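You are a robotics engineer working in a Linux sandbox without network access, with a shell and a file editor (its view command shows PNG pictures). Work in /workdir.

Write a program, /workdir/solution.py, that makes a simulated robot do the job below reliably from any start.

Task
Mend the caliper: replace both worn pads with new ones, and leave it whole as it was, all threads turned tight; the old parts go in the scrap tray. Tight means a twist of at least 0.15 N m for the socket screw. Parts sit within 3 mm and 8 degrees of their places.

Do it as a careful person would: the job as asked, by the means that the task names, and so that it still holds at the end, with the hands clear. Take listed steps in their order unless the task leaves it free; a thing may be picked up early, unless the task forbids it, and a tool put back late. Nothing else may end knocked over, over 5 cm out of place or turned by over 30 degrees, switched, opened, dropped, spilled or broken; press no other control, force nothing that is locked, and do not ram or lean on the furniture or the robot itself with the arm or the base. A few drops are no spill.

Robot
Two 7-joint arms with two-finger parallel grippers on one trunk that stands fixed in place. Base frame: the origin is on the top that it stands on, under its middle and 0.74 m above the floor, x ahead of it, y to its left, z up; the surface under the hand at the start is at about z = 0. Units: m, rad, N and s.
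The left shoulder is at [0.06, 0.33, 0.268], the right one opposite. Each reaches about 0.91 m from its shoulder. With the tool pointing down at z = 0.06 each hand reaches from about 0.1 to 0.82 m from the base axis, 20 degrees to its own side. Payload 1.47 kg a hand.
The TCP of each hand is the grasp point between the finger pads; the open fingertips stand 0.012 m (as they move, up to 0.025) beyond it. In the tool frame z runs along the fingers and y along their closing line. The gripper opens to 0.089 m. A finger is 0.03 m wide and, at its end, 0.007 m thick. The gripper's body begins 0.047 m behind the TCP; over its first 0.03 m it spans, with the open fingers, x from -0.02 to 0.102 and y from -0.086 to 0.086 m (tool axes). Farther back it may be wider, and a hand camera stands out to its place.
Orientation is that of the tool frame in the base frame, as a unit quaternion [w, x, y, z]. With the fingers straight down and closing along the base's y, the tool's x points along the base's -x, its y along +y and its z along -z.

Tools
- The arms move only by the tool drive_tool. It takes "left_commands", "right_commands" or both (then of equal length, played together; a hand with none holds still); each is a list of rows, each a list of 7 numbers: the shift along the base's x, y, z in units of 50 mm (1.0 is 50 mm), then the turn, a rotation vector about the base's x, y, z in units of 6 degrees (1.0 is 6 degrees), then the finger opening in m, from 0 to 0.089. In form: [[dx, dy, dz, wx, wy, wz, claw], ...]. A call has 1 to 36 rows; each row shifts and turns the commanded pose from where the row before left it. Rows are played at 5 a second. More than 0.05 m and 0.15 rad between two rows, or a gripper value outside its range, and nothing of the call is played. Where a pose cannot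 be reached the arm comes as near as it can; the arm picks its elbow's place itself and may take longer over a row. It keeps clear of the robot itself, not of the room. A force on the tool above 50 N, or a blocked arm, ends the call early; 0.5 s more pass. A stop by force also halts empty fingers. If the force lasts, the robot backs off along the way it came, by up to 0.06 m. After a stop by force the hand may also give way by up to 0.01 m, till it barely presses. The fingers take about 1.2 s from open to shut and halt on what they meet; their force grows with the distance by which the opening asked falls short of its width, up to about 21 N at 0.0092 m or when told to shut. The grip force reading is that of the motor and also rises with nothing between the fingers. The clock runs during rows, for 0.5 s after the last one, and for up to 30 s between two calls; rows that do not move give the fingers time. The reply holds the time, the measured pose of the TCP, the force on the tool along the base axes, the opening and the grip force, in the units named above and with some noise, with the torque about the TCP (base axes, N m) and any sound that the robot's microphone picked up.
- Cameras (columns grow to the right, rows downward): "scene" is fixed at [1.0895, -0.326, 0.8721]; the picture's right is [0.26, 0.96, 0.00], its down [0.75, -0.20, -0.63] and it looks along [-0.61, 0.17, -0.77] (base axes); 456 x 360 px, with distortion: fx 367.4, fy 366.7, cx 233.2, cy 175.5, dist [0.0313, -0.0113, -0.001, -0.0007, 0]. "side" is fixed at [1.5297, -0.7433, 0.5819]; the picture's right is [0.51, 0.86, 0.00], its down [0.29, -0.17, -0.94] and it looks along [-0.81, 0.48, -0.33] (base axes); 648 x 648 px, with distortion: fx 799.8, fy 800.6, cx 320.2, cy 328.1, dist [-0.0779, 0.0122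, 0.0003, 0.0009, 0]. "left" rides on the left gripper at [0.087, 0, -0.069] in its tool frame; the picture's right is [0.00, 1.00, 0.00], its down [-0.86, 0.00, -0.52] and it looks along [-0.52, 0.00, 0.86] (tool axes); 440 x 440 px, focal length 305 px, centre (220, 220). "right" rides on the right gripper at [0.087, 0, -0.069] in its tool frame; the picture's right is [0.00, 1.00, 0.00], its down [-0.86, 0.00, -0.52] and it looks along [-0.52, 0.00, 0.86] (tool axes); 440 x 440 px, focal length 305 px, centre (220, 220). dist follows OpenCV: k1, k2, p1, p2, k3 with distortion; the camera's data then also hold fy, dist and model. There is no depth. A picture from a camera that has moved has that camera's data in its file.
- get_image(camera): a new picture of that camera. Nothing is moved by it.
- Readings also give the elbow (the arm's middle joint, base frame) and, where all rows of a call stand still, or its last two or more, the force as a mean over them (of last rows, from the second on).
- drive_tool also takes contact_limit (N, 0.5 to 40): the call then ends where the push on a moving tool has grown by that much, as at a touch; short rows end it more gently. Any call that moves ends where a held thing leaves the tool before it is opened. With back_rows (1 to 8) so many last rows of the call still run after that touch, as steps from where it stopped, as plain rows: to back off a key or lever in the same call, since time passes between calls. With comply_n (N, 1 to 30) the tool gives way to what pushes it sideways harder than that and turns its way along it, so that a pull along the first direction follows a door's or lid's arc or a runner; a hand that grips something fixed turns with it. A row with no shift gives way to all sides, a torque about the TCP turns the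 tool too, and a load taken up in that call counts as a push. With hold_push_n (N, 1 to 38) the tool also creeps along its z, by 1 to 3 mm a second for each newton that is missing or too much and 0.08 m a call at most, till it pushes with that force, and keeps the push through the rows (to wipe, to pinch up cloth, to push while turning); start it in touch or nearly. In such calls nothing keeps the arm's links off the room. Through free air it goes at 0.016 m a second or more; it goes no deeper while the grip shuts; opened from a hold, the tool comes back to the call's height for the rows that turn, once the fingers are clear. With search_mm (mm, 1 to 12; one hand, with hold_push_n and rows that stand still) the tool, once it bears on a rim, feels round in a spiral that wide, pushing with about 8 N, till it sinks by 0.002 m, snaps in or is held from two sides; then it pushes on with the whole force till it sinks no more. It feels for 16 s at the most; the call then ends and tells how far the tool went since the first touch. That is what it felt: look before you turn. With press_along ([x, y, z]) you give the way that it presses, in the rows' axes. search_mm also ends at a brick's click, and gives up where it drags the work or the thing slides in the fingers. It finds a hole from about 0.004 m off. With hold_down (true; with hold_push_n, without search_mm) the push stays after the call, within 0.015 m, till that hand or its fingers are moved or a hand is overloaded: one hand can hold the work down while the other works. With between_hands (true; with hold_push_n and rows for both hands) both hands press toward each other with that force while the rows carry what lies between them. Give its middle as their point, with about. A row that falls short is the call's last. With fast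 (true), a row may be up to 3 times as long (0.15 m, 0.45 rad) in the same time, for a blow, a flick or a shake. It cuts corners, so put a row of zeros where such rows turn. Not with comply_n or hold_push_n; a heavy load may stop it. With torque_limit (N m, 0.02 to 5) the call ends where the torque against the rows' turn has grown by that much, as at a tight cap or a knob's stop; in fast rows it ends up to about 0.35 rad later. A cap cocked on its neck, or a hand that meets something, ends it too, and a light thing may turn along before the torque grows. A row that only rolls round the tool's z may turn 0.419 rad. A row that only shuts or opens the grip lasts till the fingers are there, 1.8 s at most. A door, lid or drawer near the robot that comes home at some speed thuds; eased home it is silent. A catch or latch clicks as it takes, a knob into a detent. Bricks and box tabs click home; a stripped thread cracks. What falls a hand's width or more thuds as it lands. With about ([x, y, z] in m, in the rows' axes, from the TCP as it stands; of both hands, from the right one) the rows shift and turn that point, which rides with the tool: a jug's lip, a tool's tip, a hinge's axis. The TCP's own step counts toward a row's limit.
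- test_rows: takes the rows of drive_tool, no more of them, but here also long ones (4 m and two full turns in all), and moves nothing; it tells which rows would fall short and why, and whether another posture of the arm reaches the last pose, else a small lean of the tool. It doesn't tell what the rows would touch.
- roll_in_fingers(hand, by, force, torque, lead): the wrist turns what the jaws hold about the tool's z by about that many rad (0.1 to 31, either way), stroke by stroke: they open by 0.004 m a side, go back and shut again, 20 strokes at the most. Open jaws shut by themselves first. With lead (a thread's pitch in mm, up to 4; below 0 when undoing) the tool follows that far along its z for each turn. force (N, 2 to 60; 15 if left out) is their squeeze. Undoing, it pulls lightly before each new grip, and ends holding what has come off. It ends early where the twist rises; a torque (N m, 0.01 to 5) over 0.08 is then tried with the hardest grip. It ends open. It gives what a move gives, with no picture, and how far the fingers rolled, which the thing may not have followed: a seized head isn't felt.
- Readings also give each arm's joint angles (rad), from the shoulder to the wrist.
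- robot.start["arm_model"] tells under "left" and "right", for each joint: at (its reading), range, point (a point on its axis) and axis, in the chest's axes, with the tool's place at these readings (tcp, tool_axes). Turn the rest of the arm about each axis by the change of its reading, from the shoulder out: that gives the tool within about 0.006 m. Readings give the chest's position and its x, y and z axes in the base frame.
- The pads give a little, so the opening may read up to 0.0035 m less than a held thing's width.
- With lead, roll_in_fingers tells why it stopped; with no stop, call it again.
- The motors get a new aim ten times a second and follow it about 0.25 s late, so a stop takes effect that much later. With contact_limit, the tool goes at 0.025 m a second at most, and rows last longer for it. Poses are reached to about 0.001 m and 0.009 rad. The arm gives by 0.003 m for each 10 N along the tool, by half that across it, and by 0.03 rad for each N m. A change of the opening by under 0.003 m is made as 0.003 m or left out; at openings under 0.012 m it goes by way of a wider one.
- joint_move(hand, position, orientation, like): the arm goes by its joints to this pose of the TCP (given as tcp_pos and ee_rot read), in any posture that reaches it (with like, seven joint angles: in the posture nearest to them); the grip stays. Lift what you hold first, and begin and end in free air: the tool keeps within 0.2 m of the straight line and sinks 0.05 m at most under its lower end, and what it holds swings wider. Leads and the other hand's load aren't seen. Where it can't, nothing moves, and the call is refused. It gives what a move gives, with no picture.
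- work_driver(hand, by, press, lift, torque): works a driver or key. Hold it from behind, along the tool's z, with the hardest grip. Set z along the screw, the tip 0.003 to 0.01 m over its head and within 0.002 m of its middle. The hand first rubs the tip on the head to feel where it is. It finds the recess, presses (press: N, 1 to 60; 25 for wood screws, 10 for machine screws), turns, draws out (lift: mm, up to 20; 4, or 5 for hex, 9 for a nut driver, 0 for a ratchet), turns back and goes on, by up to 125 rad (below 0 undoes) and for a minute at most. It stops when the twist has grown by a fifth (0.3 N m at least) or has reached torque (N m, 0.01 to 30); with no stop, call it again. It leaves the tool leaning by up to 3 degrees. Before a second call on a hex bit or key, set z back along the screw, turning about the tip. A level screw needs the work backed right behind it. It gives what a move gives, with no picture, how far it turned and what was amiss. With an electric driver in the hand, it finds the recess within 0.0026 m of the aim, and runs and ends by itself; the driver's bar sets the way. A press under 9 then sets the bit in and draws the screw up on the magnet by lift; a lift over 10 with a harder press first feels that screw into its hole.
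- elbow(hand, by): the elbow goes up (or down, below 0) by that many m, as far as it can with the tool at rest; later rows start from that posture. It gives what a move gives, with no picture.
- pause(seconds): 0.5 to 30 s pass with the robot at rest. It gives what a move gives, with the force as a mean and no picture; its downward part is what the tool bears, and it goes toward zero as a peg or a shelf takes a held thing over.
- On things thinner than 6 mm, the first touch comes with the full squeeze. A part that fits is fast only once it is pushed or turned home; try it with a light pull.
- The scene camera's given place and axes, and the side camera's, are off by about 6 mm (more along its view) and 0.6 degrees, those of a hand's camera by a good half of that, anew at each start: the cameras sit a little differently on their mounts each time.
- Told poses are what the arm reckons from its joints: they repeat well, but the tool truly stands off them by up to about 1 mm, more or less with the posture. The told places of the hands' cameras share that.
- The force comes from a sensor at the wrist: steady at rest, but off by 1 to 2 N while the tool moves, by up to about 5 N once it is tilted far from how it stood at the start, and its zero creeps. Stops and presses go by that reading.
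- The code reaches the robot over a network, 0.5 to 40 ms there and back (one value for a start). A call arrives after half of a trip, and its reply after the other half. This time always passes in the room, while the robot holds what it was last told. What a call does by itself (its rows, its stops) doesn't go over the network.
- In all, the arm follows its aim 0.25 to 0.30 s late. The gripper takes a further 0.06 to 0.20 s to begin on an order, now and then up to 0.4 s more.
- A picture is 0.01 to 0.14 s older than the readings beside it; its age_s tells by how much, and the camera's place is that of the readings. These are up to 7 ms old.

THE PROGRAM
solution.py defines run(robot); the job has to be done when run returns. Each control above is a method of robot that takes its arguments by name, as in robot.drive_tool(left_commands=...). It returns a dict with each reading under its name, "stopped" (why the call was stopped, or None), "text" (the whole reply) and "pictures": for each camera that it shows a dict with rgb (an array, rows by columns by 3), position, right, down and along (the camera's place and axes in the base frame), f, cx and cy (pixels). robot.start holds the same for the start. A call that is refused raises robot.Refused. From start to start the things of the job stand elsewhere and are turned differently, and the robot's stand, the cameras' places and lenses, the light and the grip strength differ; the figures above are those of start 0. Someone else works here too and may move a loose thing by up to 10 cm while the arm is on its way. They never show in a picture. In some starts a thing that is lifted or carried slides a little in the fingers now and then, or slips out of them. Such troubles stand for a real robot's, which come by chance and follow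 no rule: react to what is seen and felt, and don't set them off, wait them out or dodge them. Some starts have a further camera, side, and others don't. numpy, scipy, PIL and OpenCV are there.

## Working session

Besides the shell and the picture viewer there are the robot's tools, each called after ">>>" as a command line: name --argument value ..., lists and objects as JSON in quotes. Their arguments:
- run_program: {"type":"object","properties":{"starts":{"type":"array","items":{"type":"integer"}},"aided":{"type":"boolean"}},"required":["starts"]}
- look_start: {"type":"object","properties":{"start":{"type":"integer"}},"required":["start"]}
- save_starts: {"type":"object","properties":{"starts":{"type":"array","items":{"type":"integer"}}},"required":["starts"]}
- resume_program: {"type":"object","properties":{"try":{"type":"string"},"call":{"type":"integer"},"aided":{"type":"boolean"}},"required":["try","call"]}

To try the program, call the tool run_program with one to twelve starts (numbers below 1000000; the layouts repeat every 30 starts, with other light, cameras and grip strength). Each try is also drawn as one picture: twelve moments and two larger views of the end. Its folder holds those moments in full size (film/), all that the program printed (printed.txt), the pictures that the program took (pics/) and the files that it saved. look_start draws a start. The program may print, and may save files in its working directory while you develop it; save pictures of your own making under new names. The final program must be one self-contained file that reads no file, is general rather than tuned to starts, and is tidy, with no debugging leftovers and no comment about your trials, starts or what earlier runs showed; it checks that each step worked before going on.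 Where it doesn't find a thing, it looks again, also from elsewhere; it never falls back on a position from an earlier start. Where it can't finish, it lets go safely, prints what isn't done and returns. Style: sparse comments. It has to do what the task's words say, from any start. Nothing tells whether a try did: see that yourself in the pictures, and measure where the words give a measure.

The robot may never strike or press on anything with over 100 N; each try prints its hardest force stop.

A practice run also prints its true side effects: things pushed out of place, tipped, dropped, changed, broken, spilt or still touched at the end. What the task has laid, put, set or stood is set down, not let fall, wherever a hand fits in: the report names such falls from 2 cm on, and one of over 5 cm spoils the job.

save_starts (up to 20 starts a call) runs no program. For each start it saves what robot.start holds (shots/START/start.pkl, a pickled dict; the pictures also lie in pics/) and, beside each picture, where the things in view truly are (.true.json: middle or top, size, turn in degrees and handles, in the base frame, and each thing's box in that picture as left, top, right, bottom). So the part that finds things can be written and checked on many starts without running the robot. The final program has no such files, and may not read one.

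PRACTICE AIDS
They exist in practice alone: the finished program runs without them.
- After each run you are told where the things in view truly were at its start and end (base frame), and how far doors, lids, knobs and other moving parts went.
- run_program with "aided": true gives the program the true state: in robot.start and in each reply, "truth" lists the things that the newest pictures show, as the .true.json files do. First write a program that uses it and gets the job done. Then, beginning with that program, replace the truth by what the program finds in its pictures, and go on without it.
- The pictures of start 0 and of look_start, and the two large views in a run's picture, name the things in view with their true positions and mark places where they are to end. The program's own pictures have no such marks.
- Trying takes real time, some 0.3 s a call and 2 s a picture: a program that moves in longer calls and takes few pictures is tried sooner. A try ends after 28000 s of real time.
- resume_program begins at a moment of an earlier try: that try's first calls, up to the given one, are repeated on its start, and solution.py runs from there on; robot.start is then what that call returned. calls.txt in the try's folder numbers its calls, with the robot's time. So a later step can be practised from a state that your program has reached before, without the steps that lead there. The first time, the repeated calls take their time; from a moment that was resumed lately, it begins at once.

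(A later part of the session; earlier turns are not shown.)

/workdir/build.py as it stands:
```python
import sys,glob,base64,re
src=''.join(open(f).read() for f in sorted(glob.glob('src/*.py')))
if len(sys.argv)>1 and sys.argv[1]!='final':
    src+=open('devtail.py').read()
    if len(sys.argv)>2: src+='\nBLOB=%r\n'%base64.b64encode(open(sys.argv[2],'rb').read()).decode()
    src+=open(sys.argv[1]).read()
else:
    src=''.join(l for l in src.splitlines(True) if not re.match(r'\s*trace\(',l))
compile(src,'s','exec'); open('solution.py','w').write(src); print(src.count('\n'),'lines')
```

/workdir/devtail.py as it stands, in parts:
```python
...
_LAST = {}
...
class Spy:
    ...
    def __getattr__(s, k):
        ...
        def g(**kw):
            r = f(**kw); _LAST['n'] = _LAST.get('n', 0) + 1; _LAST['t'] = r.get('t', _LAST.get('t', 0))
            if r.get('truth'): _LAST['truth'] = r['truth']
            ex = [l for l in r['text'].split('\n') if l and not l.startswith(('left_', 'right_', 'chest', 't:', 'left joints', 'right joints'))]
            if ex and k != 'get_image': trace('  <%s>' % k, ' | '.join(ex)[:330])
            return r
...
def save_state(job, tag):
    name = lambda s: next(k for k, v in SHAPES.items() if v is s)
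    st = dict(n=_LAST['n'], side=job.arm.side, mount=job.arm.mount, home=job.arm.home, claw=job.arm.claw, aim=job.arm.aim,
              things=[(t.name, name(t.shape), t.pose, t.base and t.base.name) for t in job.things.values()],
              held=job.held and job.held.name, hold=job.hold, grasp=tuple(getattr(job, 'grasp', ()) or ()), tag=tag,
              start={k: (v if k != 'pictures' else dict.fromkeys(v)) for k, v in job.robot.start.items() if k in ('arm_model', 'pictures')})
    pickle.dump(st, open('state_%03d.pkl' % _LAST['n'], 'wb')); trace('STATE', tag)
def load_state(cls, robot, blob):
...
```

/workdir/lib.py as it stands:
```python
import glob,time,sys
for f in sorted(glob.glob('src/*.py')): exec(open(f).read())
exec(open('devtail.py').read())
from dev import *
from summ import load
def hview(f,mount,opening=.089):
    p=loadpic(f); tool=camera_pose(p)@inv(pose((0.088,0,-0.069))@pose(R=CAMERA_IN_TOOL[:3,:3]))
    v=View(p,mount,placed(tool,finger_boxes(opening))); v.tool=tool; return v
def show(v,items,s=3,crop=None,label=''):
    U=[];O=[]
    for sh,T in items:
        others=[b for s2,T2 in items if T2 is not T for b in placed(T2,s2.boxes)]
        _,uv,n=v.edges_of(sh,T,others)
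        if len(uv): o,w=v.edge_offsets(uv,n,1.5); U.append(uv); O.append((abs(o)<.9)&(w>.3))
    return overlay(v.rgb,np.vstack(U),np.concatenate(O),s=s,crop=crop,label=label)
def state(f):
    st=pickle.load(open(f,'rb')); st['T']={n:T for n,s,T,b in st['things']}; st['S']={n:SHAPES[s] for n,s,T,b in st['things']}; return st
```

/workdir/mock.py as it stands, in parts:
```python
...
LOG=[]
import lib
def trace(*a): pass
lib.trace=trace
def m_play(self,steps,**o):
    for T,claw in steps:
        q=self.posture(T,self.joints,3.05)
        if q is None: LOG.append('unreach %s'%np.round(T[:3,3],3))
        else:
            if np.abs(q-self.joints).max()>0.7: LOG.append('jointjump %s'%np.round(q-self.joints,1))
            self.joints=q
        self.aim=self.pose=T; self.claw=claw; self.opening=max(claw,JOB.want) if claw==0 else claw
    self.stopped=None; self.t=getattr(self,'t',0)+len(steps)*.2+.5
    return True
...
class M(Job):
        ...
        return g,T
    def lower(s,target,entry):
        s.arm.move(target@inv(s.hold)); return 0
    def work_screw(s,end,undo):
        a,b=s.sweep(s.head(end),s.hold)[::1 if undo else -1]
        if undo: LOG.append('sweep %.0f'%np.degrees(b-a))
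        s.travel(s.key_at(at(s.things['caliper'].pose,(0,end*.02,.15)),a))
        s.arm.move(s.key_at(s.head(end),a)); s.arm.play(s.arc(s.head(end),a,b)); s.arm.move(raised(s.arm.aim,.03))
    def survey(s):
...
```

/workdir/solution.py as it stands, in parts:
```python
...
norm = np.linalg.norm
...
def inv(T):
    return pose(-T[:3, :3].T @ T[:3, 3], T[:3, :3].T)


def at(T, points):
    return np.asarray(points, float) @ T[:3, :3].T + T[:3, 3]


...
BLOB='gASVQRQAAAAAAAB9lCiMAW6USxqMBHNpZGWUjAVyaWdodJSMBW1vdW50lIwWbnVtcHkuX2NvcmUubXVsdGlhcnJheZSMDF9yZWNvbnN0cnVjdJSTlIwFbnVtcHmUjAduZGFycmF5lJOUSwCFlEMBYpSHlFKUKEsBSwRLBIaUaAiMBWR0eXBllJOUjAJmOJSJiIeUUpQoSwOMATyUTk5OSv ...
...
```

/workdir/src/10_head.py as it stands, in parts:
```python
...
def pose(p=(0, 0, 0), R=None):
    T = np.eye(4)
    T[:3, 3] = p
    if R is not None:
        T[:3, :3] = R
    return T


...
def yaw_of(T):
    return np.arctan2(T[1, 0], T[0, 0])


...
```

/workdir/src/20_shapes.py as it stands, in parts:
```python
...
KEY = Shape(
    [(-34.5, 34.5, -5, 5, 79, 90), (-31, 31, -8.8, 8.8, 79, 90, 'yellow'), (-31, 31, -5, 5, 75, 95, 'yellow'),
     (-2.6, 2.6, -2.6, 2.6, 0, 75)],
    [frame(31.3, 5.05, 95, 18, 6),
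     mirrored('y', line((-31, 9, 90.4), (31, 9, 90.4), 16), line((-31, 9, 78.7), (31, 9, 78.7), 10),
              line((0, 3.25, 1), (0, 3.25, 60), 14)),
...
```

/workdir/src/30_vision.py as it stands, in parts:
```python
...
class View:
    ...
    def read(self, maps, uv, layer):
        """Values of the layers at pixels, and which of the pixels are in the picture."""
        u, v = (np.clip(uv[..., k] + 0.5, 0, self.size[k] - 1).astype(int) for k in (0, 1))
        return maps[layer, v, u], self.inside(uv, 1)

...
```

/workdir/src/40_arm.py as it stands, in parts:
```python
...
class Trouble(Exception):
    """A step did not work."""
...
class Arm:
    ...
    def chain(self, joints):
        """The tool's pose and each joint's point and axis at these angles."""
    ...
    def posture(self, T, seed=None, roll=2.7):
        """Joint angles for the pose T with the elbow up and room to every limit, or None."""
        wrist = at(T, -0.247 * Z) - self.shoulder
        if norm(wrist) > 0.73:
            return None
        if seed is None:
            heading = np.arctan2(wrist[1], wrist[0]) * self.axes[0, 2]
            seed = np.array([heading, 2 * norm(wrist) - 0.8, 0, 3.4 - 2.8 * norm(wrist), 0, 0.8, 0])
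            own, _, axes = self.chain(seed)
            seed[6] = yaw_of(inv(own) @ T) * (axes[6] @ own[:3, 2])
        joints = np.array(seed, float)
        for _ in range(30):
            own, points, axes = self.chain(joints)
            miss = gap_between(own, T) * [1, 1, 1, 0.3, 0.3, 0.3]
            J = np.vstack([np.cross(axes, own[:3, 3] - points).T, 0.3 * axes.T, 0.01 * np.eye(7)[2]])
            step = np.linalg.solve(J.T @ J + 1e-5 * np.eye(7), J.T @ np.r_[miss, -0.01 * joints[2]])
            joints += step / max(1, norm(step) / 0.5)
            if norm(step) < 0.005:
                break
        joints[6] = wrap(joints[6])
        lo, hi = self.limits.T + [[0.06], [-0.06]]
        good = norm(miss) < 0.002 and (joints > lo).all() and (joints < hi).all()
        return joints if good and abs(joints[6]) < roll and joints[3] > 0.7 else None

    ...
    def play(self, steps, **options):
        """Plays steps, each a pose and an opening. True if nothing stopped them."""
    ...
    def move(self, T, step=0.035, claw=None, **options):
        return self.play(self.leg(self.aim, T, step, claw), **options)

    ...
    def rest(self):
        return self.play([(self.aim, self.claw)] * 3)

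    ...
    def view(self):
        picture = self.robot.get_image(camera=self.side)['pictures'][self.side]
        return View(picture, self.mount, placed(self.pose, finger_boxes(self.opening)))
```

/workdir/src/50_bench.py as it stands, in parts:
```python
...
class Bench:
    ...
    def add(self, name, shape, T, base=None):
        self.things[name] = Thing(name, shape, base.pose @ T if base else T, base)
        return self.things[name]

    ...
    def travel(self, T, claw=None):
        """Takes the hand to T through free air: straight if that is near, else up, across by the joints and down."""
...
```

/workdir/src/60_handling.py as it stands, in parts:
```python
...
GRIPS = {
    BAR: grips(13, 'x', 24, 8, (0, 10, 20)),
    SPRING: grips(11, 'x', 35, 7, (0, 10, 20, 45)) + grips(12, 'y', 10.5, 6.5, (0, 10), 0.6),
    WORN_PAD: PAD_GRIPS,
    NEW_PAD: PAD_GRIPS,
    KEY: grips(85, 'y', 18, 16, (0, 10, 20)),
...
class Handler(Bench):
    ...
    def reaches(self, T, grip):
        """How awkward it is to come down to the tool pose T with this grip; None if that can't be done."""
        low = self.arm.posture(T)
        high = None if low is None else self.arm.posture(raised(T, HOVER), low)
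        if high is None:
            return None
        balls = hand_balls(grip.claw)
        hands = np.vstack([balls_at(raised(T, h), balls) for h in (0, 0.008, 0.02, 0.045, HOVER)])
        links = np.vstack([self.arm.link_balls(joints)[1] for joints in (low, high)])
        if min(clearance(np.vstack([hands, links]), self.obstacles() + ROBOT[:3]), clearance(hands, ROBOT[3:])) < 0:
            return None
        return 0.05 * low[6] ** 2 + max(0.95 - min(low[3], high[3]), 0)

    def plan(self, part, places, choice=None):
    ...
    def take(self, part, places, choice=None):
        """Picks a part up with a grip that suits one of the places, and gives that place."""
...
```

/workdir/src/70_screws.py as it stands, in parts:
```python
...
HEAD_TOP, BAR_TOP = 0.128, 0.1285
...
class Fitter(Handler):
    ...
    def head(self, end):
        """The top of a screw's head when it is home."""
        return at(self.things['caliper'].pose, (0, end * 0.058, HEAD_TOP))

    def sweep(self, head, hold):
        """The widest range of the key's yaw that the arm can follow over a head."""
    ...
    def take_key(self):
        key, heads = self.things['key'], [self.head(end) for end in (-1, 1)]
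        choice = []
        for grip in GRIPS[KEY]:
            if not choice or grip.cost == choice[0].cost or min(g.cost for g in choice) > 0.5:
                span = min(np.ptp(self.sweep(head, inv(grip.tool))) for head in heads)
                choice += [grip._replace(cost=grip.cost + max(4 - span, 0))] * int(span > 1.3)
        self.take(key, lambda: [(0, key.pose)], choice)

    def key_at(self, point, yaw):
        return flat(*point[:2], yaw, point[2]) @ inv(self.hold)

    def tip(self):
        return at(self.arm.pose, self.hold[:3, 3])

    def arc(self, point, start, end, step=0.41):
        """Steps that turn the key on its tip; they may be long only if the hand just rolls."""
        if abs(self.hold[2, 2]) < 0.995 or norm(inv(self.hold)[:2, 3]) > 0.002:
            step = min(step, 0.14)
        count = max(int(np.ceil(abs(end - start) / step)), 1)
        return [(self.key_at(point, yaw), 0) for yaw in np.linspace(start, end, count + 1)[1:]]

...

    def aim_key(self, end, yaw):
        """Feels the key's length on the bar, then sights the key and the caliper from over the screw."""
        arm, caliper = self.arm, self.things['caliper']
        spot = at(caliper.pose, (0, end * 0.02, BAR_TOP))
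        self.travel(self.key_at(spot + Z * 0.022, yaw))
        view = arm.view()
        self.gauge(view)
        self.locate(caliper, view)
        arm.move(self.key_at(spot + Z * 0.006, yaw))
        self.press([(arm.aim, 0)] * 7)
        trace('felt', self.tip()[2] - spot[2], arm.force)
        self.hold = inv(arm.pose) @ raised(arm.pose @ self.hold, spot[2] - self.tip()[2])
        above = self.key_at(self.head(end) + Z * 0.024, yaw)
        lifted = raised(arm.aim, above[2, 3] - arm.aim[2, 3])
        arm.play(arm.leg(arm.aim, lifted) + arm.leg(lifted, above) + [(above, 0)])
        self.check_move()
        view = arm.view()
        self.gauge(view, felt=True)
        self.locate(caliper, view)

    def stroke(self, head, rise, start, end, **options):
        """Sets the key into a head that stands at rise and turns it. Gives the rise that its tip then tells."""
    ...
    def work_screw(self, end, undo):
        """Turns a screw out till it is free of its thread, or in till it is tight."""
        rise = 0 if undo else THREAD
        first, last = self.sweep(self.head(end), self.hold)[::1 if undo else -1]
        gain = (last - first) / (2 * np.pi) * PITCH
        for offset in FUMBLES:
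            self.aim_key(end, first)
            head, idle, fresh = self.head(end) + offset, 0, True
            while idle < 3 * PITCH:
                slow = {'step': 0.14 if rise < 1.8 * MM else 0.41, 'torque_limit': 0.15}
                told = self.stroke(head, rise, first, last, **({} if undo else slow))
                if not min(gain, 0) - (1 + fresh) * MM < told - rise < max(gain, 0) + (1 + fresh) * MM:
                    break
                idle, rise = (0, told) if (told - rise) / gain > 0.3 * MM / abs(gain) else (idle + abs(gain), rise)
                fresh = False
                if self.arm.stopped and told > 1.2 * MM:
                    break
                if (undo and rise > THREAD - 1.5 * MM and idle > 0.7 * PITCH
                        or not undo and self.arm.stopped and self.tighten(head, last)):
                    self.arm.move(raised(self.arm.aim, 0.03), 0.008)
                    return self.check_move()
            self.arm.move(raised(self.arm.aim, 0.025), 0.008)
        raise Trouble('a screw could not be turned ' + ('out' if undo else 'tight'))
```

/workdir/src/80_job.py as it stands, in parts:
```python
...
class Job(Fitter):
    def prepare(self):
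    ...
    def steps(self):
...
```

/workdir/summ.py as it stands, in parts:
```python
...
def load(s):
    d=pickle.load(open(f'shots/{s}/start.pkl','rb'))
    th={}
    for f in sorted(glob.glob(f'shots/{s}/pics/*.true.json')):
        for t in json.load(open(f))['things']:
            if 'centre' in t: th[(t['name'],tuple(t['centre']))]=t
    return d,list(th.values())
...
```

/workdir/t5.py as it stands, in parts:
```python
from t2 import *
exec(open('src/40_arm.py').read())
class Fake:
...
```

```bash
cd /workdir; python3 - <<'E'
s=open('src/40_arm.py').read()
old=s[s.index("        if seed is None:\n            heading"):s.index("        joints = np.array(seed, float)")]
new='''        if seed is None:
            heading = np.arctan2(wrist[1], wrist[0]) * self.axes[0, 2]
            for bend in (0.8, -0.9):
                seed = np.array([heading, 2 * norm(wrist) - 0.8, 0, 3.4 - 2.8 * norm(wrist), 0, bend, 0])
                own, _, axes = self.chain(seed)
                seed[6] = yaw_of(inv(own) @ T) * (axes[6] @ own[:3, 2])
                joints = self.posture(T, seed, roll)
                if joints is not None:
                    break
            return joints
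'''
s=s.replace(old,new)
open('src/40_arm.py','w').write(s)
s=open('src/60_handling.py').read()
s=s.replace("        return 0.05 * low[6] ** 2 + max(0.95 - min(low[3], high[3]), 0)\n",
"        strains = 0.95 - min(low[3], high[3]), 2 * (max(low[3], high[3]) - 2.75), -0.6 - min(low[5], high[5])\n        return 0.05 * low[6] ** 2 + np.maximum(strains, 0).sum()\n")
open('src/60_handling.py','w').write(s)
s=open('src/70_screws.py').read()
old=s[s.index("        choice = []\n"):s.index("        self.take(key")]
new='''        choice = []
        for grip in sorted(GRIPS[KEY], key=lambda grip: grip.cost):
            if all(grip.cost <= other.cost for other in choice) and self.reaches(key.pose @ grip.tool, grip) is not None:
                span = min(np.ptp(self.sweep(head, inv(grip.tool))) for head in heads)
                choice += [grip._replace(cost=grip.cost + max(4 - span, 0))] * int(span > 1.3)
        if not choice:
            raise Trouble('the key cannot be worked on the screws')
'''
s=s.replace(old,new)
s=s.replace('''    def aim_key(self, end, yaw):''','''    def aim_key(self, end, first, last):''')
s=s.replace('''        spot = at(caliper.pose, (0, end * 0.02, BAR_TOP))
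''','''        spot = at(caliper.pose, (0, end * 0.023, BAR_TOP))
        yaw = next((yaw for yaw in np.linspace(first, last, 20)
                    if arm.posture(self.key_at(spot + Z * 0.03, yaw)) is not None), first)
''')
s=s.replace("self.aim_key(end, first)","self.aim_key(end, first, last)")
open('src/70_screws.py','w').write(s)
s=open('mock.py').read()
s=s.replace("s.travel(s.key_at(at(s.things['caliper'].pose,(0,end*.02,.15)),a))","s.aim_key(end,a,b)").replace("s.arm.move(s.key_at(s.head(end),a)); s.arm.play(s.arc(s.head(end),a,b));","s.stroke(s.head(end),0,a,b);s.stroke(s.head(end),.007,a,b);")
s=s.replace("    def lower(s","    def tip(s): return at(s.arm.pose,s.hold[:3,3])-Z*.006\n    def lower(s")
s=s.replace("def trace(*a): pass\nlib.trace=trace","def trace(*a): pass\nlib.trace=trace")
s=s.replace("if q is None: LOG","if q is None and T[2,3]<.3: LOG").replace("        else:\n            if np.abs","        elif q is not None:\n            if np.abs")
open('mock.py','w').write(s)
E
(python3 mock.py $(seq 0 14) > v/m1.txt 2>&1; cp v/mock.png v/mock1.png) & (sleep 5; python3 mock.py $(seq 15 29) > v/m2.txt 2>&1) ; wait; cat v/m1.txt v/m2.txt | sed 's/tilt0//g; s/lean0->0//g; s/w[0-9][0-9] //g' | cut -c1-420
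```

```text
0 OK 9s cpu jointjump [-0.9  0.2  0.6 -0.1  0.4 -0.  -0.4]|key  |sweep 300|sweep 300|bar  |spring1  |spring2  |wornpad1 lean20->48 tilt68|wornpad2 lean20->48 tilt68|newpad1 lean10->10 |newpad2  |spring1  |spring2  |bar  |key  
 (guessed tray 0.41)1 FAIL at take off the bar: no grip suits the bar 2s cpu key  |sweep 300|sweep 300
 (guessed holder 0.06)2 OK 11s cpu key  |sweep 300|sweep 300|bar  |spring1  |spring2 lean20->20 |wornpad1 lean45->33 tilt78|wornpad2 lean30->38 tilt68|newpad1 lean20->20 |newpad2 lean30->30 |spring1  |spring2 lean20->20 |bar  |key  
 (guessed holder 0.02)3 OK 9s cpu jointjump [-1.5  0.4  1.  -0.   0.5 -0.1 -0.5]|key  |sweep 300|sweep 300|bar  |spring1  |spring2  |wornpad1 lean20->48 tilt68|wornpad2 lean30->38 tilt68|newpad1  |newpad2  |spring1  |spring2  |bar  |key  
 (guessed tray 0.13)4 OK 7s cpu key lean10->10 |sweep 306|sweep 306|bar  |spring1  |spring2  |wornpad1 lean30->48 tilt78|wornpad2 lean30->48 tilt78|newpad1  |newpad2  |spring1  |spring2  |bar  |key lean10->10 
5 OK 10s cpu jointjump [ 1.   0.2 -0.8 -0.1 -0.3  0.   0.2]|key lean20->20 |sweep 288|unreach [ 0.607 -0.1    0.263]|sweep 288|bar  |spring1  |spring2  |wornpad1 lean20->48 tilt68|wornpad2 lean20->48 tilt68|newpad1  |newpad2  |spring1  |spring2  |bar  |key lean20->20 
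6 OK 9s cpu key  |sweep 300|sweep 300|bar  |spring1  |spring2  |wornpad1 lean20->48 tilt68|wornpad2 lean30->38 tilt68|newpad1 lean10->10 |newpad2  |spring1  |spring2  |bar  |key  
 (guessed holder 0.14)7 OK 7s cpu key  |sweep 300|sweep 300|bar  |spring1  |spring2  |wornpad1 lean30->48 tilt78|wornpad2 lean45->33 tilt78|newpad1  |newpad2  |spring1  |spring2  |bar  |key  
8 OK 9s cpu jointjump [-0.9  0.2  0.6 -0.1  0.4 -0.  -0.4]|key  |sweep 300|sweep 300|bar  |spring1  |spring2  |wornpad1 lean20->48 tilt68|wornpad2 lean20->48 tilt68|newpad1 w5 lean15->15 |newpad2 w5 lean15->15 |spring1  |spring2  |bar  |key  
 (guessed holder 0.03)9 OK 10s cpu key  |sweep 300|sweep 300|bar  |spring1  |spring2  |wornpad1 lean20->58 tilt78|wornpad2 lean20->48 tilt68|newpad1 lean10->10 |newpad2  |spring1  |spring2  |bar  |key  
 (guessed holder 0.01)10 OK 9s cpu key  |sweep 300|sweep 300|bar  |spring1  |spring2  |wornpad1 lean20->48 tilt68|wornpad2 lean20->48 tilt68|newpad1 lean20->20 |newpad2 lean10->10 |spring1  |spring2  |bar  |key  
11 OK 9s cpu jointjump [-1.3  0.4  0.8 -0.1  0.6 -0.2 -0.6]|key  |sweep 300|sweep 300|bar  |spring1  |spring2  |wornpad1 lean20->48 tilt68|wornpad2 lean20->48 tilt68|newpad1 lean20->20 |newpad2  |spring1  |spring2  |bar  |key  
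12 OK 8s cpu key  |sweep 300|sweep 300|bar  |spring1  |spring2  |wornpad1 lean20->48 tilt68|wornpad2 lean30->38 tilt68|newpad1 lean10->10 |newpad2  |spring1  |spring2  |bar  |key  
 (guessed holder 0.03)13 OK 10s cpu key  |sweep 300|sweep 300|bar  |spring1  |spring2 lean20->20 |wornpad1 lean45->33 tilt78|wornpad2 lean30->38 tilt68|newpad1 lean20->20 |newpad2  |spring1  |spring2 lean20->20 |bar  |key  
14 OK 15s cpu key lean20->20 |sweep 126|sweep 288|unreach [ 0.642 -0.2    0.263]|bar  |spring1  |spring2  |wornpad1 lean20->48 tilt68|wornpad2 lean30->48 tilt78|newpad1  |newpad2 w5  |spring1  |spring2  |bar  |key lean20->20 |unreach [ 0.642 -0.2    0.263]
15 OK 8s cpu key  |sweep 300|sweep 300|bar  |spring1  |spring2  |wornpad1 lean20->58 tilt78|wornpad2 lean30->38 tilt68|newpad1  |newpad2  |spring1  |spring2  |bar  |key  
 (guessed tray 0.14)16 OK 8s cpu key lean10->10 |sweep 306|sweep 306|bar  |spring1  |spring2  |wornpad1 lean30->48 tilt78|wornpad2 lean30->48 tilt78|newpad1  |newpad2  |spring1  |spring2  |bar  |key lean10->10 
 (guessed tray 0.13)17 OK 8s cpu key  |sweep 300|sweep 300|bar  |spring1  |spring2  |wornpad1 lean30->48 tilt78|wornpad2 lean30->48 tilt78|newpad1  |newpad2  |spring1  |spring2  |bar  |key  
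18 FAIL at take the key: the key cannot be worked on the screws 0s cpu 
19 FAIL at fit new pad 1: no grip suits the new pad 1 6s cpu jointjump [ 0.9  0.1 -0.7 -0.1 -0.3  0.   0.2]|key  |sweep 300|sweep 300|bar  |spring1  |spring2  |wornpad1 lean20->48 tilt68|wornpad2 lean20->48 tilt68
 (guessed tray 0.03)20 OK 8s cpu jointjump [-0.8  0.2  0.4 -0.1  0.3 -0.  -0.4]|key  |sweep 300|sweep 300|bar  |spring1  |spring2  |wornpad1 lean10->46 tilt56|wornpad2 lean20->48 tilt68|newpad1  |newpad2  |spring1  |spring2  |bar  |key  
 (guessed holder 0.03)21 FAIL at fit new pad 1: there is no clear way for the arm 7s cpu key  |sweep 300|sweep 300|bar  |spring1  |spring2 lean20->20 |wornpad1 lean45->33 tilt78|wornpad2 lean30->38 tilt68|newpad1 lean20->20 
 (guessed tray 0.48)22 OK 12s cpu key  |sweep 300|sweep 300|bar lean20->20 |spring1  |spring2 lean20->20 |wornpad1 lean30->26 tilt56|jointjump [ 0.   0.2  0.  -0.2  0.9 -0.  -0.9]|jointjump [-0.2 -0.2 -0.   0.1 -0.9  0.1  0.7]|wornpad2 lean20->48 tilt68|newpad1 lean20->20 |newpad2 lean20->20 |spring1  |spring2 lean20->20 |bar lean20->20 |key  
23 OK 10s cpu key  |sweep 300|sweep 300|bar  |spring1  |spring2  |wornpad1 lean20->48 tilt68|wornpad2 lean30->38 tilt68|newpad1  |newpad2  |spring1  |spring2  |bar  |key  
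 (guessed tray 0.01) (guessed holder 0.06)24 OK 11s cpu key  |sweep 300|sweep 300|bar  |spring1  |spring2 lean20->20 |wornpad1 lean45->33 tilt78|wornpad2 lean30->38 tilt68|newpad1 lean20->20 |newpad2  |spring1  |spring2 lean20->20 |bar  |key  
25 FAIL at fit new pad 1: no grip suits the new pad 1 7s cpu key  |sweep 300|sweep 306|bar  |spring1  |spring2 lean10->10 |wornpad1 lean20->48 tilt68|wornpad2 lean30->38 tilt68
26 OK 11s cpu key  |sweep 300|sweep 300|bar  |spring1  |spring2 lean20->20 |wornpad1 lean45->33 tilt78|wornpad2 lean30->38 tilt68|newpad1 lean20->20 |newpad2  |spring1  |spring2 lean20->20 |bar  |key  
27 FAIL at fit new pad 1: no grip suits the new pad 1 6s cpu key  |sweep 300|sweep 306|bar  |spring1  |spring2  |wornpad1 lean20->48 tilt68|wornpad2 lean30->38 tilt68
 (guessed tray 0.02) (guessed holder 0.05)28 OK 11s cpu key  |sweep 300|sweep 300|bar  |spring1  |spring2 lean20->20 |wornpad1 lean45->33 tilt78|wornpad2 lean30->38 tilt68|newpad1 lean20->20 |newpad2 lean30->30 |spring1  |spring2 lean20->20 |bar  |key  
 (guessed tray 0.04)29 OK 13s cpu key lean20->20 |sweep 126|sweep 288|unreach [ 0.642 -0.2    0.263]|bar  |spring1  |spring2  |wornpad1 lean20->48 tilt68|wornpad2 lean30->48 tilt78|newpad1  |newpad2 lean10->10 |spring1  |spring2  |bar  |key lean20->20 |unreach [ 0.642 -0.2    0.263]
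```

```bash
cd /workdir; ls runs/014_start0/pics | head; python3 - <<'E'
import json,glob
f=sorted(glob.glob('shots/0/pics/*scene.true.json'))[0]
for t in json.load(open(f))['things'][:14]: print(t)
E
python3 - <<'E'
s=open('/workdir/devtail.py').read()
s=s.replace("            if r.get('truth'): _LAST['truth'] = r['truth']\n","""            for t in (r.get('truth') or []) if k == 'get_image' else []:
                if 'centre' in t:
                    key = (t['name'], tuple(t['centre']), t.get('yaw'))
                    if key not in _LAST.setdefault('seen', set()):
                        _LAST['seen'].add(key); trace('     TRUE', t['name'], t['centre'], t.get('yaw'), t.get('size'))
""")
s+='''
def dev_run(robot, stop=99):
    if 'BLOB' in globals():
        job, tag = load_state(Job, robot, BLOB); first = 0 if isinstance(tag, str) else tag
    else:
        job = Job(Spy(robot)); job.prepare(); first = 0; save_state(job, 0)
        for t in job.things.values(): trace(t.name, t.pose[:3, 3], np.degrees(yaw_of(t.pose)))
    try:
        for k, (name, step) in list(enumerate(job.steps()))[first:stop]:
            trace('=====', k, name); step(); job.arm.rest(); save_state(job, k + 1)
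    except Exception:
        print(traceback.format_exc()); job.arm.view()
'''
open('/workdir/devtail.py','w').write(s)
E
echo 'def run(robot): dev_run(robot)' > e4.py; python3 build.py e4.py runs/012_start0/state_015.pkl; sed -n 12,18p runs/012_start0/calls.txt
```

```text
087_right.json
087_right.png
{'name': 'new brake pad', 'centre': [0.762, -0.29, 0.04], 'size': [0.104, 0.016, 0.068], 'yaw': 118.0, 'tilt': 4, 'foot_top_z': [0.005, 0.074], 'box': [195, 280, 232, 319]}
{'name': 'pad spring', 'centre': [0.583, -0.124, 0.099], 'size': [0.08, 0.013, 0.018], 'yaw': 135.0, 'tilt': 1, 'foot_top_z': [0.09, 0.108], 'box': [248, 195, 266, 219]}
{'name': 'new brake pad', 'centre': [0.719, -0.313, 0.04], 'size': [0.104, 0.016, 0.068], 'yaw': 118.0, 'tilt': 4, 'foot_top_z': [0.005, 0.074], 'box': [181, 266, 217, 303]}
{'name': 'pad spring', 'centre': [0.549, -0.158, 0.099], 'size': [0.08, 0.013, 0.018], 'yaw': 135.0, 'tilt': 1, 'foot_top_z': [0.09, 0.108], 'box': [232, 188, 250, 211]}
{'name': 'retaining bar', 'centre': [0.566, -0.141, 0.119], 'size': [0.024, 0.142, 0.02], 'yaw': 135.0, 'tilt': 0, 'foot_top_z': [0.109, 0.129], 'box': [223, 182, 276, 213]}
{'name': 'socket screw', 'centre': [0.607, -0.1, 0.114], 'size': [0.013, 0.013, 0.028], 'yaw': 135.0, 'tilt': 0, 'foot_top_z': [0.1, 0.128], 'box': [267, 201, 273, 207]}
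{'name': 'socket screw', 'centre': [0.525, -0.182, 0.114], 'size': [0.013, 0.013, 0.028], 'yaw': 135.0, 'tilt': 0, 'foot_top_z': [0.1, 0.128], 'box': [227, 184, 232, 190]}
{'name': 'worn pad', 'centre': [0.582, -0.125, 0.072], 'size': [0.104, 0.01, 0.068], 'yaw': 135.0, 'tilt': 1, 'foot_top_z': [0.038, 0.106], 'box': [247, 193, 267, 223]}
{'name': 'worn pad', 'centre': [0.55, -0.157, 0.072], 'size': [0.104, 0.01, 0.068], 'yaw': -45.0, 'tilt': 1, 'foot_top_z': [0.038, 0.106], 'box': [230, 186, 251, 215]}
{'name': 'scrap tray', 'top': [0.272, 0.018, 0.004], 'size': [0.158, 0.158], 'yaw': 169.0}
{'name': 'leaflet', 'centre': [0.364, -0.46, 0.133], 'size': [0.42, 0.193, 0.265], 'yaw': 134.0, 'tilt': 0, 'foot_top_z': [0.0, 0.265], 'box': [12, 73, 193, 261]}
{'name': 'brake caliper', 'centre': [0.566, -0.141, 0.072], 'size': [0.164, 0.152, 0.084], 'yaw': 135.0, 'tilt': 0, 'foot_top_z': [0.03, 0.115], 'box': [216, 177, 281, 245]}
{'name': 'hex key', 'centre': [0.599, -0.461, 0.054], 'size': [0.07, 0.018, 0.095], 'yaw': -167.0, 'tilt': 0, 'foot_top_z': [0.006, 0.101], 'box': [117, 230, 133, 258]}
{'name': 'scrap tray', 'centre': [0.272, 0.018, 0.015], 'size': [0.17, 0.17, 0.03], 'yaw': 169.0, 'tilt': 0, 'foot_top_z': [0.0, 0.03], 'box': [240, 114, 299, 159]}
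1376 lines
12 40.5 s drive_tool
13 40.5 s get_image
14 42.7 s drive_tool
15 42.7 s get_image
16 47.7 s joint_move
17 49.6 s drive_tool
18 49.6 s get_image
```

>>> resume_program --try "012_start0" --call 15 --aided true

```text
start 0: the program ran to its end; ended at 554 s after 209 calls; force stops 0; side effects: cal worn is still touched; picture: runs/015_start0/film.png
truly, at the start (base frame, m): new brake pad middle [0.762, -0.29, 0.04], turned 118.0 degrees; pad spring middle [0.583, -0.124, 0.099], turned 135.0 degrees; new brake pad middle [0.719, -0.313, 0.04], turned 118.0 degrees; pad spring middle [0.549, -0.158, 0.099], turned 135.0 degrees; retaining bar middle [0.566, -0.141, 0.119], turned 135.0 degrees; socket screw middle [0.607, -0.1, 0.114], turned 135.0 degrees; socket screw middle [0.525, -0.182, 0.114], turned 135.0 degrees; worn pad middle [0.582, -0.125, 0.072], turned 135.0 degrees; worn pad middle [0.55, -0.157, 0.072], turned -45.0 degrees; scrap tray top [0.272, 0.018, 0.004], turned 169.0 degrees; leaflet middle [0.364, -0.46, 0.133], turned 134.0 degrees; brake caliper middle [0.566, -0.141, 0.072], turned 135.0 degrees; hex key middle [0.599, -0.461, 0.054], turned -167.0 degrees; scrap tray middle [0.272, 0.018, 0.015], turned 169.0 degrees; key holder middle [0.591, -0.427, 0.018], turned 103.0 degrees
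truly, at the end (base frame, m): new brake pad middle [0.762, -0.29, 0.04], turned 118.0 degrees; pad spring middle [0.365, -0.162, 0.009], turned 165.0 degrees; new brake pad middle [0.719, -0.313, 0.04], turned 118.0 degrees; pad spring middle [0.406, -0.022, 0.009], turned 75.0 degrees; retaining bar middle [0.446, -0.262, 0.01], turned 75.0 degrees; socket screw middle [0.502, -0.275, 0.014], turned -66.0 degrees; socket screw middle [0.389, -0.247, 0.014], turned 108.0 degrees; worn pad middle [0.266, -0.017, 0.009], turned 170.0 degrees; worn pad middle [0.55, -0.158, 0.16], turned -45.0 degrees; scrap tray top [0.272, 0.018, 0.004], turned 169.0 degrees; brake caliper middle [0.566, -0.141, 0.072], turned 135.0 degrees; pad holder middle [0.742, -0.301, 0.013], turned 118.0 degrees; hex key middle [0.6, -0.462, 0.054], turned -167.0 degrees; key holder middle [0.592, -0.427, 0.018], turned 103.0 degrees; leaflet middle [0.364, -0.46, 0.133], turned 134.0 degrees; scrap tray middle [0.272, 0.018, 0.015], turned 169.0 degrees
= 7 scrap worn pad 1
[196 514s] take worn pad 1 0.03 [-0.   -0.34 -0.94] [ 0.2563 -0.0383  0.007 ]
[199 519s]      TRUE pad spring [0.406, -0.022, 0.009] 75.0 [0.08, 0.013, 0.018]
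[199 519s] inspect worn pad 1 0.8505 [ 0.   0.3  0.   4.3 -2.2  2.2]
[202 524s] gripped 0.0299 [-0.2  0.5  0.2 -1.8  4.  -1.6]
[208 530s]      TRUE worn pad [0.264, -0.004, 0.07] 168.0 [0.104, 0.01, 0.068]
[208 530s] gauge wide 0.1609 0.3415 [  -1.9   -9.5   13.1 -215.    44.1    0.5]
[208 530s] gauge worn pad 1 0.3415 [ -16.3    0.1   -1.5   -1.1 -219.4    0.8] 0.0299
[208 530s] locate tray 0.766 [ 2.8 -8.7 -0.4 -0.6 -1.3 17.2]
[212 539s] lowered worn pad 1 -0.0036 None [-0.4  0.5 -0.1] [ 0.1  0.5 -3.6 -4.1  3.   0.7]
[215 542s] STATE 8
[215 542s] ===== 8 scrap worn pad 2
[215 542s] take worn pad 2 0.03 [ 0.    0.34 -0.94] [0.2863 0.0863 0.0096]
[217 546s]      TRUE worn pad [0.266, -0.017, 0.009] 170.0 [0.104, 0.01, 0.068]
[217 546s] inspect worn pad 2 0.8783 [ -0.6  -1.   -0.1 -17.7  13.7   3.1]
[220 551s] gripped 0.0299 [-0.2  0.2 -0.  -1.8 -1.6 -3.1]
Traceback (most recent call last):
  File "solution.py", line 1371, in dev_run
    trace('=====', k, name); step(); job.arm.rest(); save_state(job, k + 1)
                             ~~~~^^
  File "solution.py", line 1271, in scrap
    self.put(tray, inv(tray.pose) @ place, 0.045, 0.03)
    ~~~~~~~~^^^^^^^^^^^^^^^^^^^^^^^^^^^^^^^^^^^^^^^^^^^
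  File "solution.py", line 1065, in put
    self.travel(raised(target @ inv(self.hold), entry + 0.012))
    ~~~~~~~~~~~^^^^^^^^^^^^^^^^^^^^^^^^^^^^^^^^^^^^^^^^^^^^^^^^
  File "solution.py", line 748, in travel
    arm.jump(B, last)
    ~~~~~~~~^^^^^^^^^
  File "solution.py", line 584, in jump
    self.note(self.robot.joint_move(hand=self.side, position=T[:3, 3].tolist(),
              ~~~~~~~~~~~~~~~~~~~~~^^^^^^^^^^^^^^^^^^^^^^^^^^^^^^^^^^^^^^^^^^^^
  File "solution.py", line 1335, in g
    r = f(**kw); _LAST['n'] = _LAST.get('n', 0) + 1; _LAST['t'] = r.get('t', _LAST.get('t', 0))
Refused: it found no way there; nothing moved

[223 554s]      TRUE worn pad [0.55, -0.158, 0.16] -45.0 [0.104, 0.01, 0.068]
```

```bash
cd /workdir; cut -c1-230 runs/015_start0/printed.txt | head -170
```

```text
[15 0s] ===== 0 take the key
[15 0s] take key 0.018 [ 0.  0. -1.] [ 0.5943 -0.4582  0.006 ]
[18 49s]      TRUE new brake pad [0.762, -0.29, 0.04] 118.0 [0.104, 0.016, 0.068]
[18 49s]      TRUE pad spring [0.583, -0.124, 0.099] 135.0 [0.08, 0.013, 0.018]
[18 49s]      TRUE new brake pad [0.719, -0.313, 0.04] 118.0 [0.104, 0.016, 0.068]
[18 49s]      TRUE pad spring [0.549, -0.158, 0.099] 135.0 [0.08, 0.013, 0.018]
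[18 49s]      TRUE retaining bar [0.566, -0.141, 0.119] 135.0 [0.024, 0.142, 0.02]
[18 49s]      TRUE socket screw [0.607, -0.1, 0.114] 135.0 [0.013, 0.013, 0.028]
[18 49s]      TRUE socket screw [0.525, -0.182, 0.114] 135.0 [0.013, 0.013, 0.028]
[18 49s]      TRUE worn pad [0.582, -0.125, 0.072] 135.0 [0.104, 0.01, 0.068]
[18 49s]      TRUE worn pad [0.55, -0.157, 0.072] -45.0 [0.104, 0.01, 0.068]
[18 49s]      TRUE hex key [0.599, -0.461, 0.054] -167.0 [0.07, 0.018, 0.095]
[18 49s]      TRUE key holder [0.591, -0.427, 0.018] 103.0 [0.132, 0.05, 0.036]
[18 49s]      TRUE leaflet [0.364, -0.46, 0.133] 134.0 [0.42, 0.193, 0.265]
[18 49s]      TRUE pad holder [0.742, -0.301, 0.013] 118.0 [0.132, 0.096, 0.026]
[18 49s]      TRUE brake caliper [0.566, -0.141, 0.072] 135.0 [0.164, 0.152, 0.084]
[18 49s] locate holder 0.8341 [ 4.5 -3.6  0.2 -1.3 -1.1 19.2]
[18 49s] inspect key 0.8293 [-0.3 -0.1  0.6 -1.4  4.7  1.4]
[21 54s] gripped 0.018 [ 0.1 -0.4  0.1 -2.3 -0.1 -1.4]
[24 58s] STATE 1
[24 58s] ===== 1 undo screw 1
[26 62s]      TRUE hex key [0.583, -0.125, 0.197] 54.0 [0.07, 0.018, 0.095]
[26 62s]      TRUE scrap tray [0.272, 0.018, 0.015] 169.0 [0.17, 0.17, 0.03]
[26 62s] gauge key 0.7671 [-0.3 -0.8  0.9  7.   1.4  1.5] 0.018
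[28 65s] felt -0.0003 [-0.87  0.17  3.04]
[30 66s]      TRUE hex key [0.606, -0.1, 0.198] 54.0 [0.07, 0.018, 0.095]
[30 66s] gauge key 0.8493 [ 1.4  0.   0.1 -0.5 10.1 -0.3] 0.018
[32 73s] stroke [-1.2112  0.1086  1.0078] [-2.8 -0.5  5.3] [-0.08  0.24 -0.01] [ 0.738 -2.429] None
[34 81s] stroke [-1.0531  0.016   5.508 ] [-2.7  0.1  5. ] [-0.08  0.24  0.02] [ 0.672 -2.445] None
[38 90s]      TRUE socket screw [0.607, -0.1, 0.116] -133.0 [0.013, 0.013, 0.028]
[38 90s]      TRUE hex key [0.582, -0.126, 0.194] 54.0 [0.07, 0.018, 0.095]
[38 90s] gauge wide 0.4795 0.7606 [  0.9   1.3  -4.5  29.4 -19.4   0.8]
[38 90s] gauge key 0.7606 [ -1.5  -0.1   4.5  -1.4 -35.2  -1.1] 0.018
[40 93s] felt -0.0005 [-0.78  0.01  2.66]
[42 95s]      TRUE hex key [0.606, -0.101, 0.198] 54.0 [0.07, 0.018, 0.095]
[42 95s] gauge key 0.7808 [-0.2  0.1  0.   0.4 -0.   1.1] 0.018
[44 100s] stroke [ 0.4019 -0.6235  2.1556] [-0.4 -0.2  3.5] [-0.08 -0.06  0.  ] [ 0.74  -2.433] None
[46 108s] stroke [-0.7893 -0.3718  6.9714] [-1.9 -0.6  6.3] [-0.07  0.31  0.  ] [ 0.67  -2.457] None
[50 117s]      TRUE socket screw [0.607, -0.1, 0.118] -15.0 [0.013, 0.013, 0.028]
[50 117s]      TRUE hex key [0.582, -0.125, 0.194] 54.0 [0.07, 0.018, 0.095]
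[50 117s] gauge wide 0.4932 0.7761 [  1.8   2.7  -2.5  81.3 -56.1   1.9]
[50 117s] gauge key 0.7761 [ -3.3   0.1   2.4  -1.9 -98.7  -2.3] 0.018
[52 120s] felt 0.0014 [-0.36  0.4   3.26]
[54 121s]      TRUE hex key [0.607, -0.099, 0.199] 54.0 [0.07, 0.018, 0.095]
[54 121s] gauge key 0.7123 [ -1.6  -0.   -0.3  -0.1 -10.3  -2.6] 0.018
[57 132s] stroke [ 1.1992 -0.1491  7.6458] [-0.1 -1.   5. ] [0.01 0.06 0.01] [ 0.684 -2.461] None
[61 141s]      TRUE socket screw [0.607, -0.1, 0.118] 4.0 [0.013, 0.013, 0.028]
[61 141s]      TRUE hex key [0.582, -0.125, 0.199] 54.0 [0.07, 0.018, 0.095]
[61 141s] gauge wide 0.6712 0.8533 [ -2.5  -3.1  -0.2 -73.9  56.3  -1.2]
[61 141s] gauge key 0.8533 [ 4.   0.2  0.7 -1.5 92.9  1. ] 0.018
[63 144s] felt -0.0006 [-0.94  0.1   2.97]
[65 145s]      TRUE hex key [0.607, -0.1, 0.197] 54.0 [0.07, 0.018, 0.095]
[65 145s] gauge key 0.7975 [-0.1 -0.2  0.1 -2.3 -4.8  0.4] 0.018
[68 156s] stroke [ 1.5059 -0.4816  3.9365] [ 1.7 -0.3  5.2] [-0.15 -0.15  0.  ] [ 0.752 -2.423] None
[72 175s] stroke [ 1.1068 -0.182   4.5365] [ 0.  -0.3  5. ] [-0.11  0.02  0.  ] [ 0.682 -2.449] None
[76 194s] stroke [ 1.2058 -0.2532  5.8453] [ 1.5 -0.4  5.4] [-0.06 -0.06  0.  ] [ 0.639 -2.463] None
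[80 213s] stroke [ 0.6901 -0.3483  6.7514] [-0.3 -1.3  5.7] [-0.05 -0.02  0.01] [ 0.613 -2.473] None
[84 231s] stroke [0.5068 0.218  7.0365] [ 0.2 -0.6  4.4] [-0.07 -0.03  0.02] [ 0.597 -2.477] None
[86 234s] STATE 2
[86 234s] ===== 2 undo screw 2
[88 240s]      TRUE socket screw [0.606, -0.1, 0.122] -6.0 [0.013, 0.013, 0.028]
[88 240s]      TRUE hex key [0.55, -0.157, 0.199] 48.0 [0.07, 0.018, 0.095]
[88 240s] gauge key 0.7922 [-0.7  0.3  0.   3.7 -8.8  2.5] 0.018
[90 243s] felt -0.0004 [-0.18 -0.15  2.58]
[92 244s]      TRUE hex key [0.525, -0.182, 0.197] 48.0 [0.07, 0.018, 0.095]
[92 244s] gauge key 0.8267 [ 0.4 -0.1  0.1 -0.1  2.3 -1.8] 0.018
[95 255s] stroke [-0.2025 -0.1203  0.2774] [-1.1  0.3  3.9] [-0.08 -0.01  0.01] [ 0.143 -2.637] None
[99 274s] stroke [-0.4879 -0.272   1.2914] [-1.7 -0.5  6.9] [-0.17  0.19  0.  ] [ 0.182 -2.635] None
[103 292s] stroke [-0.6092  0.0255  2.2907] [-1.7 -0.5  5.1] [ 0.    0.09 -0.01] [ 0.208 -2.628] None
[107 311s] stroke [-0.4277 -0.2015  3.1835] [-1.4 -0.2  4.1] [-0.14  0.02  0.01] [ 0.22  -2.627] None
[111 330s] stroke [-0.4314 -0.3798  4.4904] [-1.2  0.6  4.2] [-0.08  0.1   0.01] [ 0.227 -2.627] None
[115 348s] stroke [-0.6909 -0.1488  5.4986] [-2.6 -0.5  6. ] [-0.18  0.08  0.  ] [ 0.232 -2.63 ] None
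[119 367s] stroke [-0.4309 -0.277   6.3904] [-2.9 -0.4  5.7] [-0.06  0.11  0.01] [ 0.237 -2.621] None
[123 386s] stroke [-0.1018 -0.0183  9.5774] [-2.2 -0.1  6.7] [-0.17  0.22  0.01] [ 0.232 -2.627] None
[126 394s]      TRUE socket screw [0.525, -0.182, 0.122] -75.0 [0.013, 0.013, 0.028]
[126 394s]      TRUE hex key [0.55, -0.157, 0.196] 48.0 [0.07, 0.018, 0.095]
[126 394s] gauge key 0.7143 [ -1.8   0.1   0.6   0.1 -20.3  -0.5] 0.018
[128 396s] felt 0.0016 [-1.04 -0.14  3.1 ]
[130 398s]      TRUE hex key [0.524, -0.182, 0.198] 48.0 [0.07, 0.018, 0.095]
[130 398s] gauge wide 0.68 0.6622 [ 0.4  0.3 -0.   0.4 -0.4 -0.6]
[130 398s] gauge key 0.68 [-0.5 -0.1 -0.  -0.2 -1.4  0.7] 0.018
[133 408s] stroke [ 1.0346 -0.024   7.2739] [-0.9 -0.6  5.3] [-0.06 -0.06  0.  ] [ 0.124 -2.642] None
[137 427s] stroke [ 0.8263 -0.1002  7.0795] [-1.3 -0.2  5.6] [-0.17  0.    0.  ] [ 0.164 -2.642] None
[139 430s] STATE 3
[139 430s] ===== 3 put the key down
[141 433s]      TRUE socket screw [0.524, -0.182, 0.122] 168.0 [0.013, 0.013, 0.028]
[141 433s]      TRUE hex key [0.6, -0.462, 0.102] -167.0 [0.07, 0.018, 0.095]
[141 433s] gauge key 0.88 [-0.2  0.2  0.9  0.4  3.2  2.3] 0.018
[141 433s] locate holder 0.7982 [-0.4 -0.1 -0.3 -0.8  0.2 -3.4]
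[143 439s]   <drive_tool> stopped in row 23 (right hand): the force on the tool changed by as much as was asked; the commanded pose now lies on the row's line, as far along as the tool got
[143 439s] lowered key -0.0009 stopped in row 23 (right hand): the force on the tool changed by as much as was asked; the commanded pose now lies on the row's line, as far along as the tool got [-0.5  0.2  0.6] [ 0.8 -0.4 -0.9  1.
[146 443s] STATE 4
[146 443s] ===== 4 take off the bar
[146 443s] take bar 0.024 [ 0.  0. -1.] [ 0.4459 -0.2613  0.0004]
[149 447s]      TRUE hex key [0.6, -0.462, 0.054] -167.0 [0.07, 0.018, 0.095]
[149 447s]      TRUE key holder [0.592, -0.427, 0.018] 103.0 [0.132, 0.05, 0.036]
[149 447s] inspect bar 0.9407 [ 0.2  0.2  0.3  1.3 -4.9 -0.5]
[153 452s] gripped 0.024 [-0.6  0.3  0.1 -0.6 -0.8  2.9]
[158 458s]      TRUE retaining bar [0.446, -0.262, 0.042] 75.0 [0.024, 0.142, 0.02]
[158 458s]      TRUE socket screw [0.502, -0.275, 0.038] -66.0 [0.013, 0.013, 0.028]
[158 458s]      TRUE socket screw [0.389, -0.247, 0.038] 108.0 [0.013, 0.013, 0.028]
[158 458s] gauge bar 0.8571 [-0.  -0.2  0.1  0.  -2.4 -2. ] 0.024
[160 464s]   <drive_tool> stopped in row 23 (right hand): the force on the tool changed by as much as was asked; the commanded pose now lies on the row's line, as far along as the tool got
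[160 464s] lowered bar 0.0002 stopped in row 23 (right hand): the force on the tool changed by as much as was asked; the commanded pose now lies on the row's line, as far along as the tool got [-0.3  0.2 -2.3] [-0.1 -0.2  0.2 -1.7
[163 467s] STATE 5
[163 467s] ===== 5 take off spring 1
[163 467s] take spring 1 0.035 [ 0.  0. -1.] [ 0.3659 -0.1617  0.0004]
[166 470s]      TRUE retaining bar [0.446, -0.262, 0.01] 75.0 [0.024, 0.142, 0.02]
[166 470s]      TRUE socket screw [0.502, -0.275, 0.014] -66.0 [0.013, 0.013, 0.028]
[166 470s]      TRUE socket screw [0.389, -0.247, 0.014] 108.0 [0.013, 0.013, 0.028]
[166 470s] inspect spring 1 0.908 [ 0.2  0.1  0.   0.6 -2.9  0.2]
[169 475s] gripped 0.0355 [ 0.1 -0.1 -0.2  0.7  4.1 -1.1]
[174 480s]      TRUE pad spring [0.366, -0.162, 0.041] 165.0 [0.08, 0.013, 0.018]
[174 480s] gauge wide 0.6 0.675 [ 0.2  0.1 -0.  39.1 -9.5  7.5]
[174 480s] gauge spring 1 0.6 [ 0.1  0.2 -0.1  1.2 33.9 -5.7] 0.0355
[178 488s]   <drive_tool> stopped in row 22 (right hand): the force on the tool changed by as much as was asked; the commanded pose now lies on the row's line, as far along as the tool got
[178 488s] lowered spring 1 0.0001 stopped in row 22 (right hand): the force on the tool changed by as much as was asked; the commanded pose now lies on the row's line, as far along as the tool got [-0.7  0.5  0.9] [-0.6 -0.1  0.1
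[181 492s] STATE 6
[181 492s] ===== 6 take off spring 2
[181 492s] take spring 2 0.035 [ 0.  0. -1.] [ 0.4059 -0.0218  0.0004]
[183 494s]      TRUE pad spring [0.365, -0.162, 0.009] 165.0 [0.08, 0.013, 0.018]
[183 494s] inspect spring 2 0.8966 [  0.    0.    0.  -14.1  10.    0.5]
[186 498s] gripped 0.0355 [ 0.4 -0.3  0.2  1.9  0.9 -0.7]
[191 504s]      TRUE pad spring [0.406, -0.021, 0.041] 75.0 [0.08, 0.013, 0.018]
[191 504s] gauge spring 2 0.7 [-0.4 -0.3  0.1  2.8 31.4  1.4] 0.0355
[193 510s]   <drive_tool> stopped in row 23 (right hand): the force on the tool changed by as much as was asked; the commanded pose now lies on the row's line, as far along as the tool got
[193 510s] lowered spring 2 0.0001 stopped in row 23 (right hand): the force on the tool changed by as much as was asked; the commanded pose now lies on the row's line, as far along as the tool got [-0.2 -0.3  1.1] [ 0.1  0.2  0.1
[196 514s] STATE 7
[196 514s] ===== 7 scrap worn pad 1
[196 514s] take worn pad 1 0.03 [-0.   -0.34 -0.94] [ 0.2563 -0.0383  0.007 ]
[199 519s]      TRUE pad spring [0.406, -0.022, 0.009] 75.0 [0.08, 0.013, 0.018]
[199 519s] inspect worn pad 1 0.8505 [ 0.   0.3  0.   4.3 -2.2  2.2]
[202 524s] gripped 0.0299 [-0.2  0.5  0.2 -1.8  4.  -1.6]
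[208 530s]      TRUE worn pad [0.264, -0.004, 0.07] 168.0 [0.104, 0.01, 0.068]
[208 530s] gauge wide 0.1609 0.3415 [  -1.9   -9.5   13.1 -215.    44.1    0.5]
[208 530s] gauge worn pad 1 0.3415 [ -16.3    0.1   -1.5   -1.1 -219.4    0.8] 0.0299
[208 530s] locate tray 0.766 [ 2.8 -8.7 -0.4 -0.6 -1.3 17.2]
[212 539s] lowered worn pad 1 -0.0036 None [-0.4  0.5 -0.1] [ 0.1  0.5 -3.6 -4.1  3.   0.7]
[215 542s] STATE 8
[215 542s] ===== 8 scrap worn pad 2
[215 542s] take worn pad 2 0.03 [ 0.    0.34 -0.94] [0.2863 0.0863 0.0096]
[217 546s]      TRUE worn pad [0.266, -0.017, 0.009] 170.0 [0.104, 0.01, 0.068]
[217 546s] inspect worn pad 2 0.8783 [ -0.6  -1.   -0.1 -17.7  13.7   3.1]
[220 551s] gripped 0.0299 [-0.2  0.2 -0.  -1.8 -1.6 -3.1]
Traceback (most recent call last):
  File "solution.py", line 1371, in dev_run
    trace('=====', k, name); step(); job.arm.rest(); save_state(job, k + 1)
                             ~~~~^^
  File "solution.py", line 1271, in scrap
    self.put(tray, inv(tray.pose) @ place, 0.045, 0.03)
    ~~~~~~~~^^^^^^^^^^^^^^^^^^^^^^^^^^^^^^^^^^^^^^^^^^^
  File "solution.py", line 1065, in put
    self.travel(raised(target @ inv(self.hold), entry + 0.012))
    ~~~~~~~~~~~^^^^^^^^^^^^^^^^^^^^^^^^^^^^^^^^^^^^^^^^^^^^^^^^
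  File "solution.py", line 748, in travel
    arm.jump(B, last)
    ~~~~~~~~^^^^^^^^^
  File "solution.py", line 584, in jump
    self.note(self.robot.joint_move(hand=self.side, position=T[:3, 3].tolist(),
              ~~~~~~~~~~~~~~~~~~~~~^^^^^^^^^^^^^^^^^^^^^^^^^^^^^^^^^^^^^^^^^^^^
  File "solution.py", line 1335, in g
    r = f(**kw); _LAST['n'] = _LAST.get('n', 0) + 1; _LAST['t'] = r.get('t', _LAST.get('t', 0))
Refused: it found no way there; nothing moved
```

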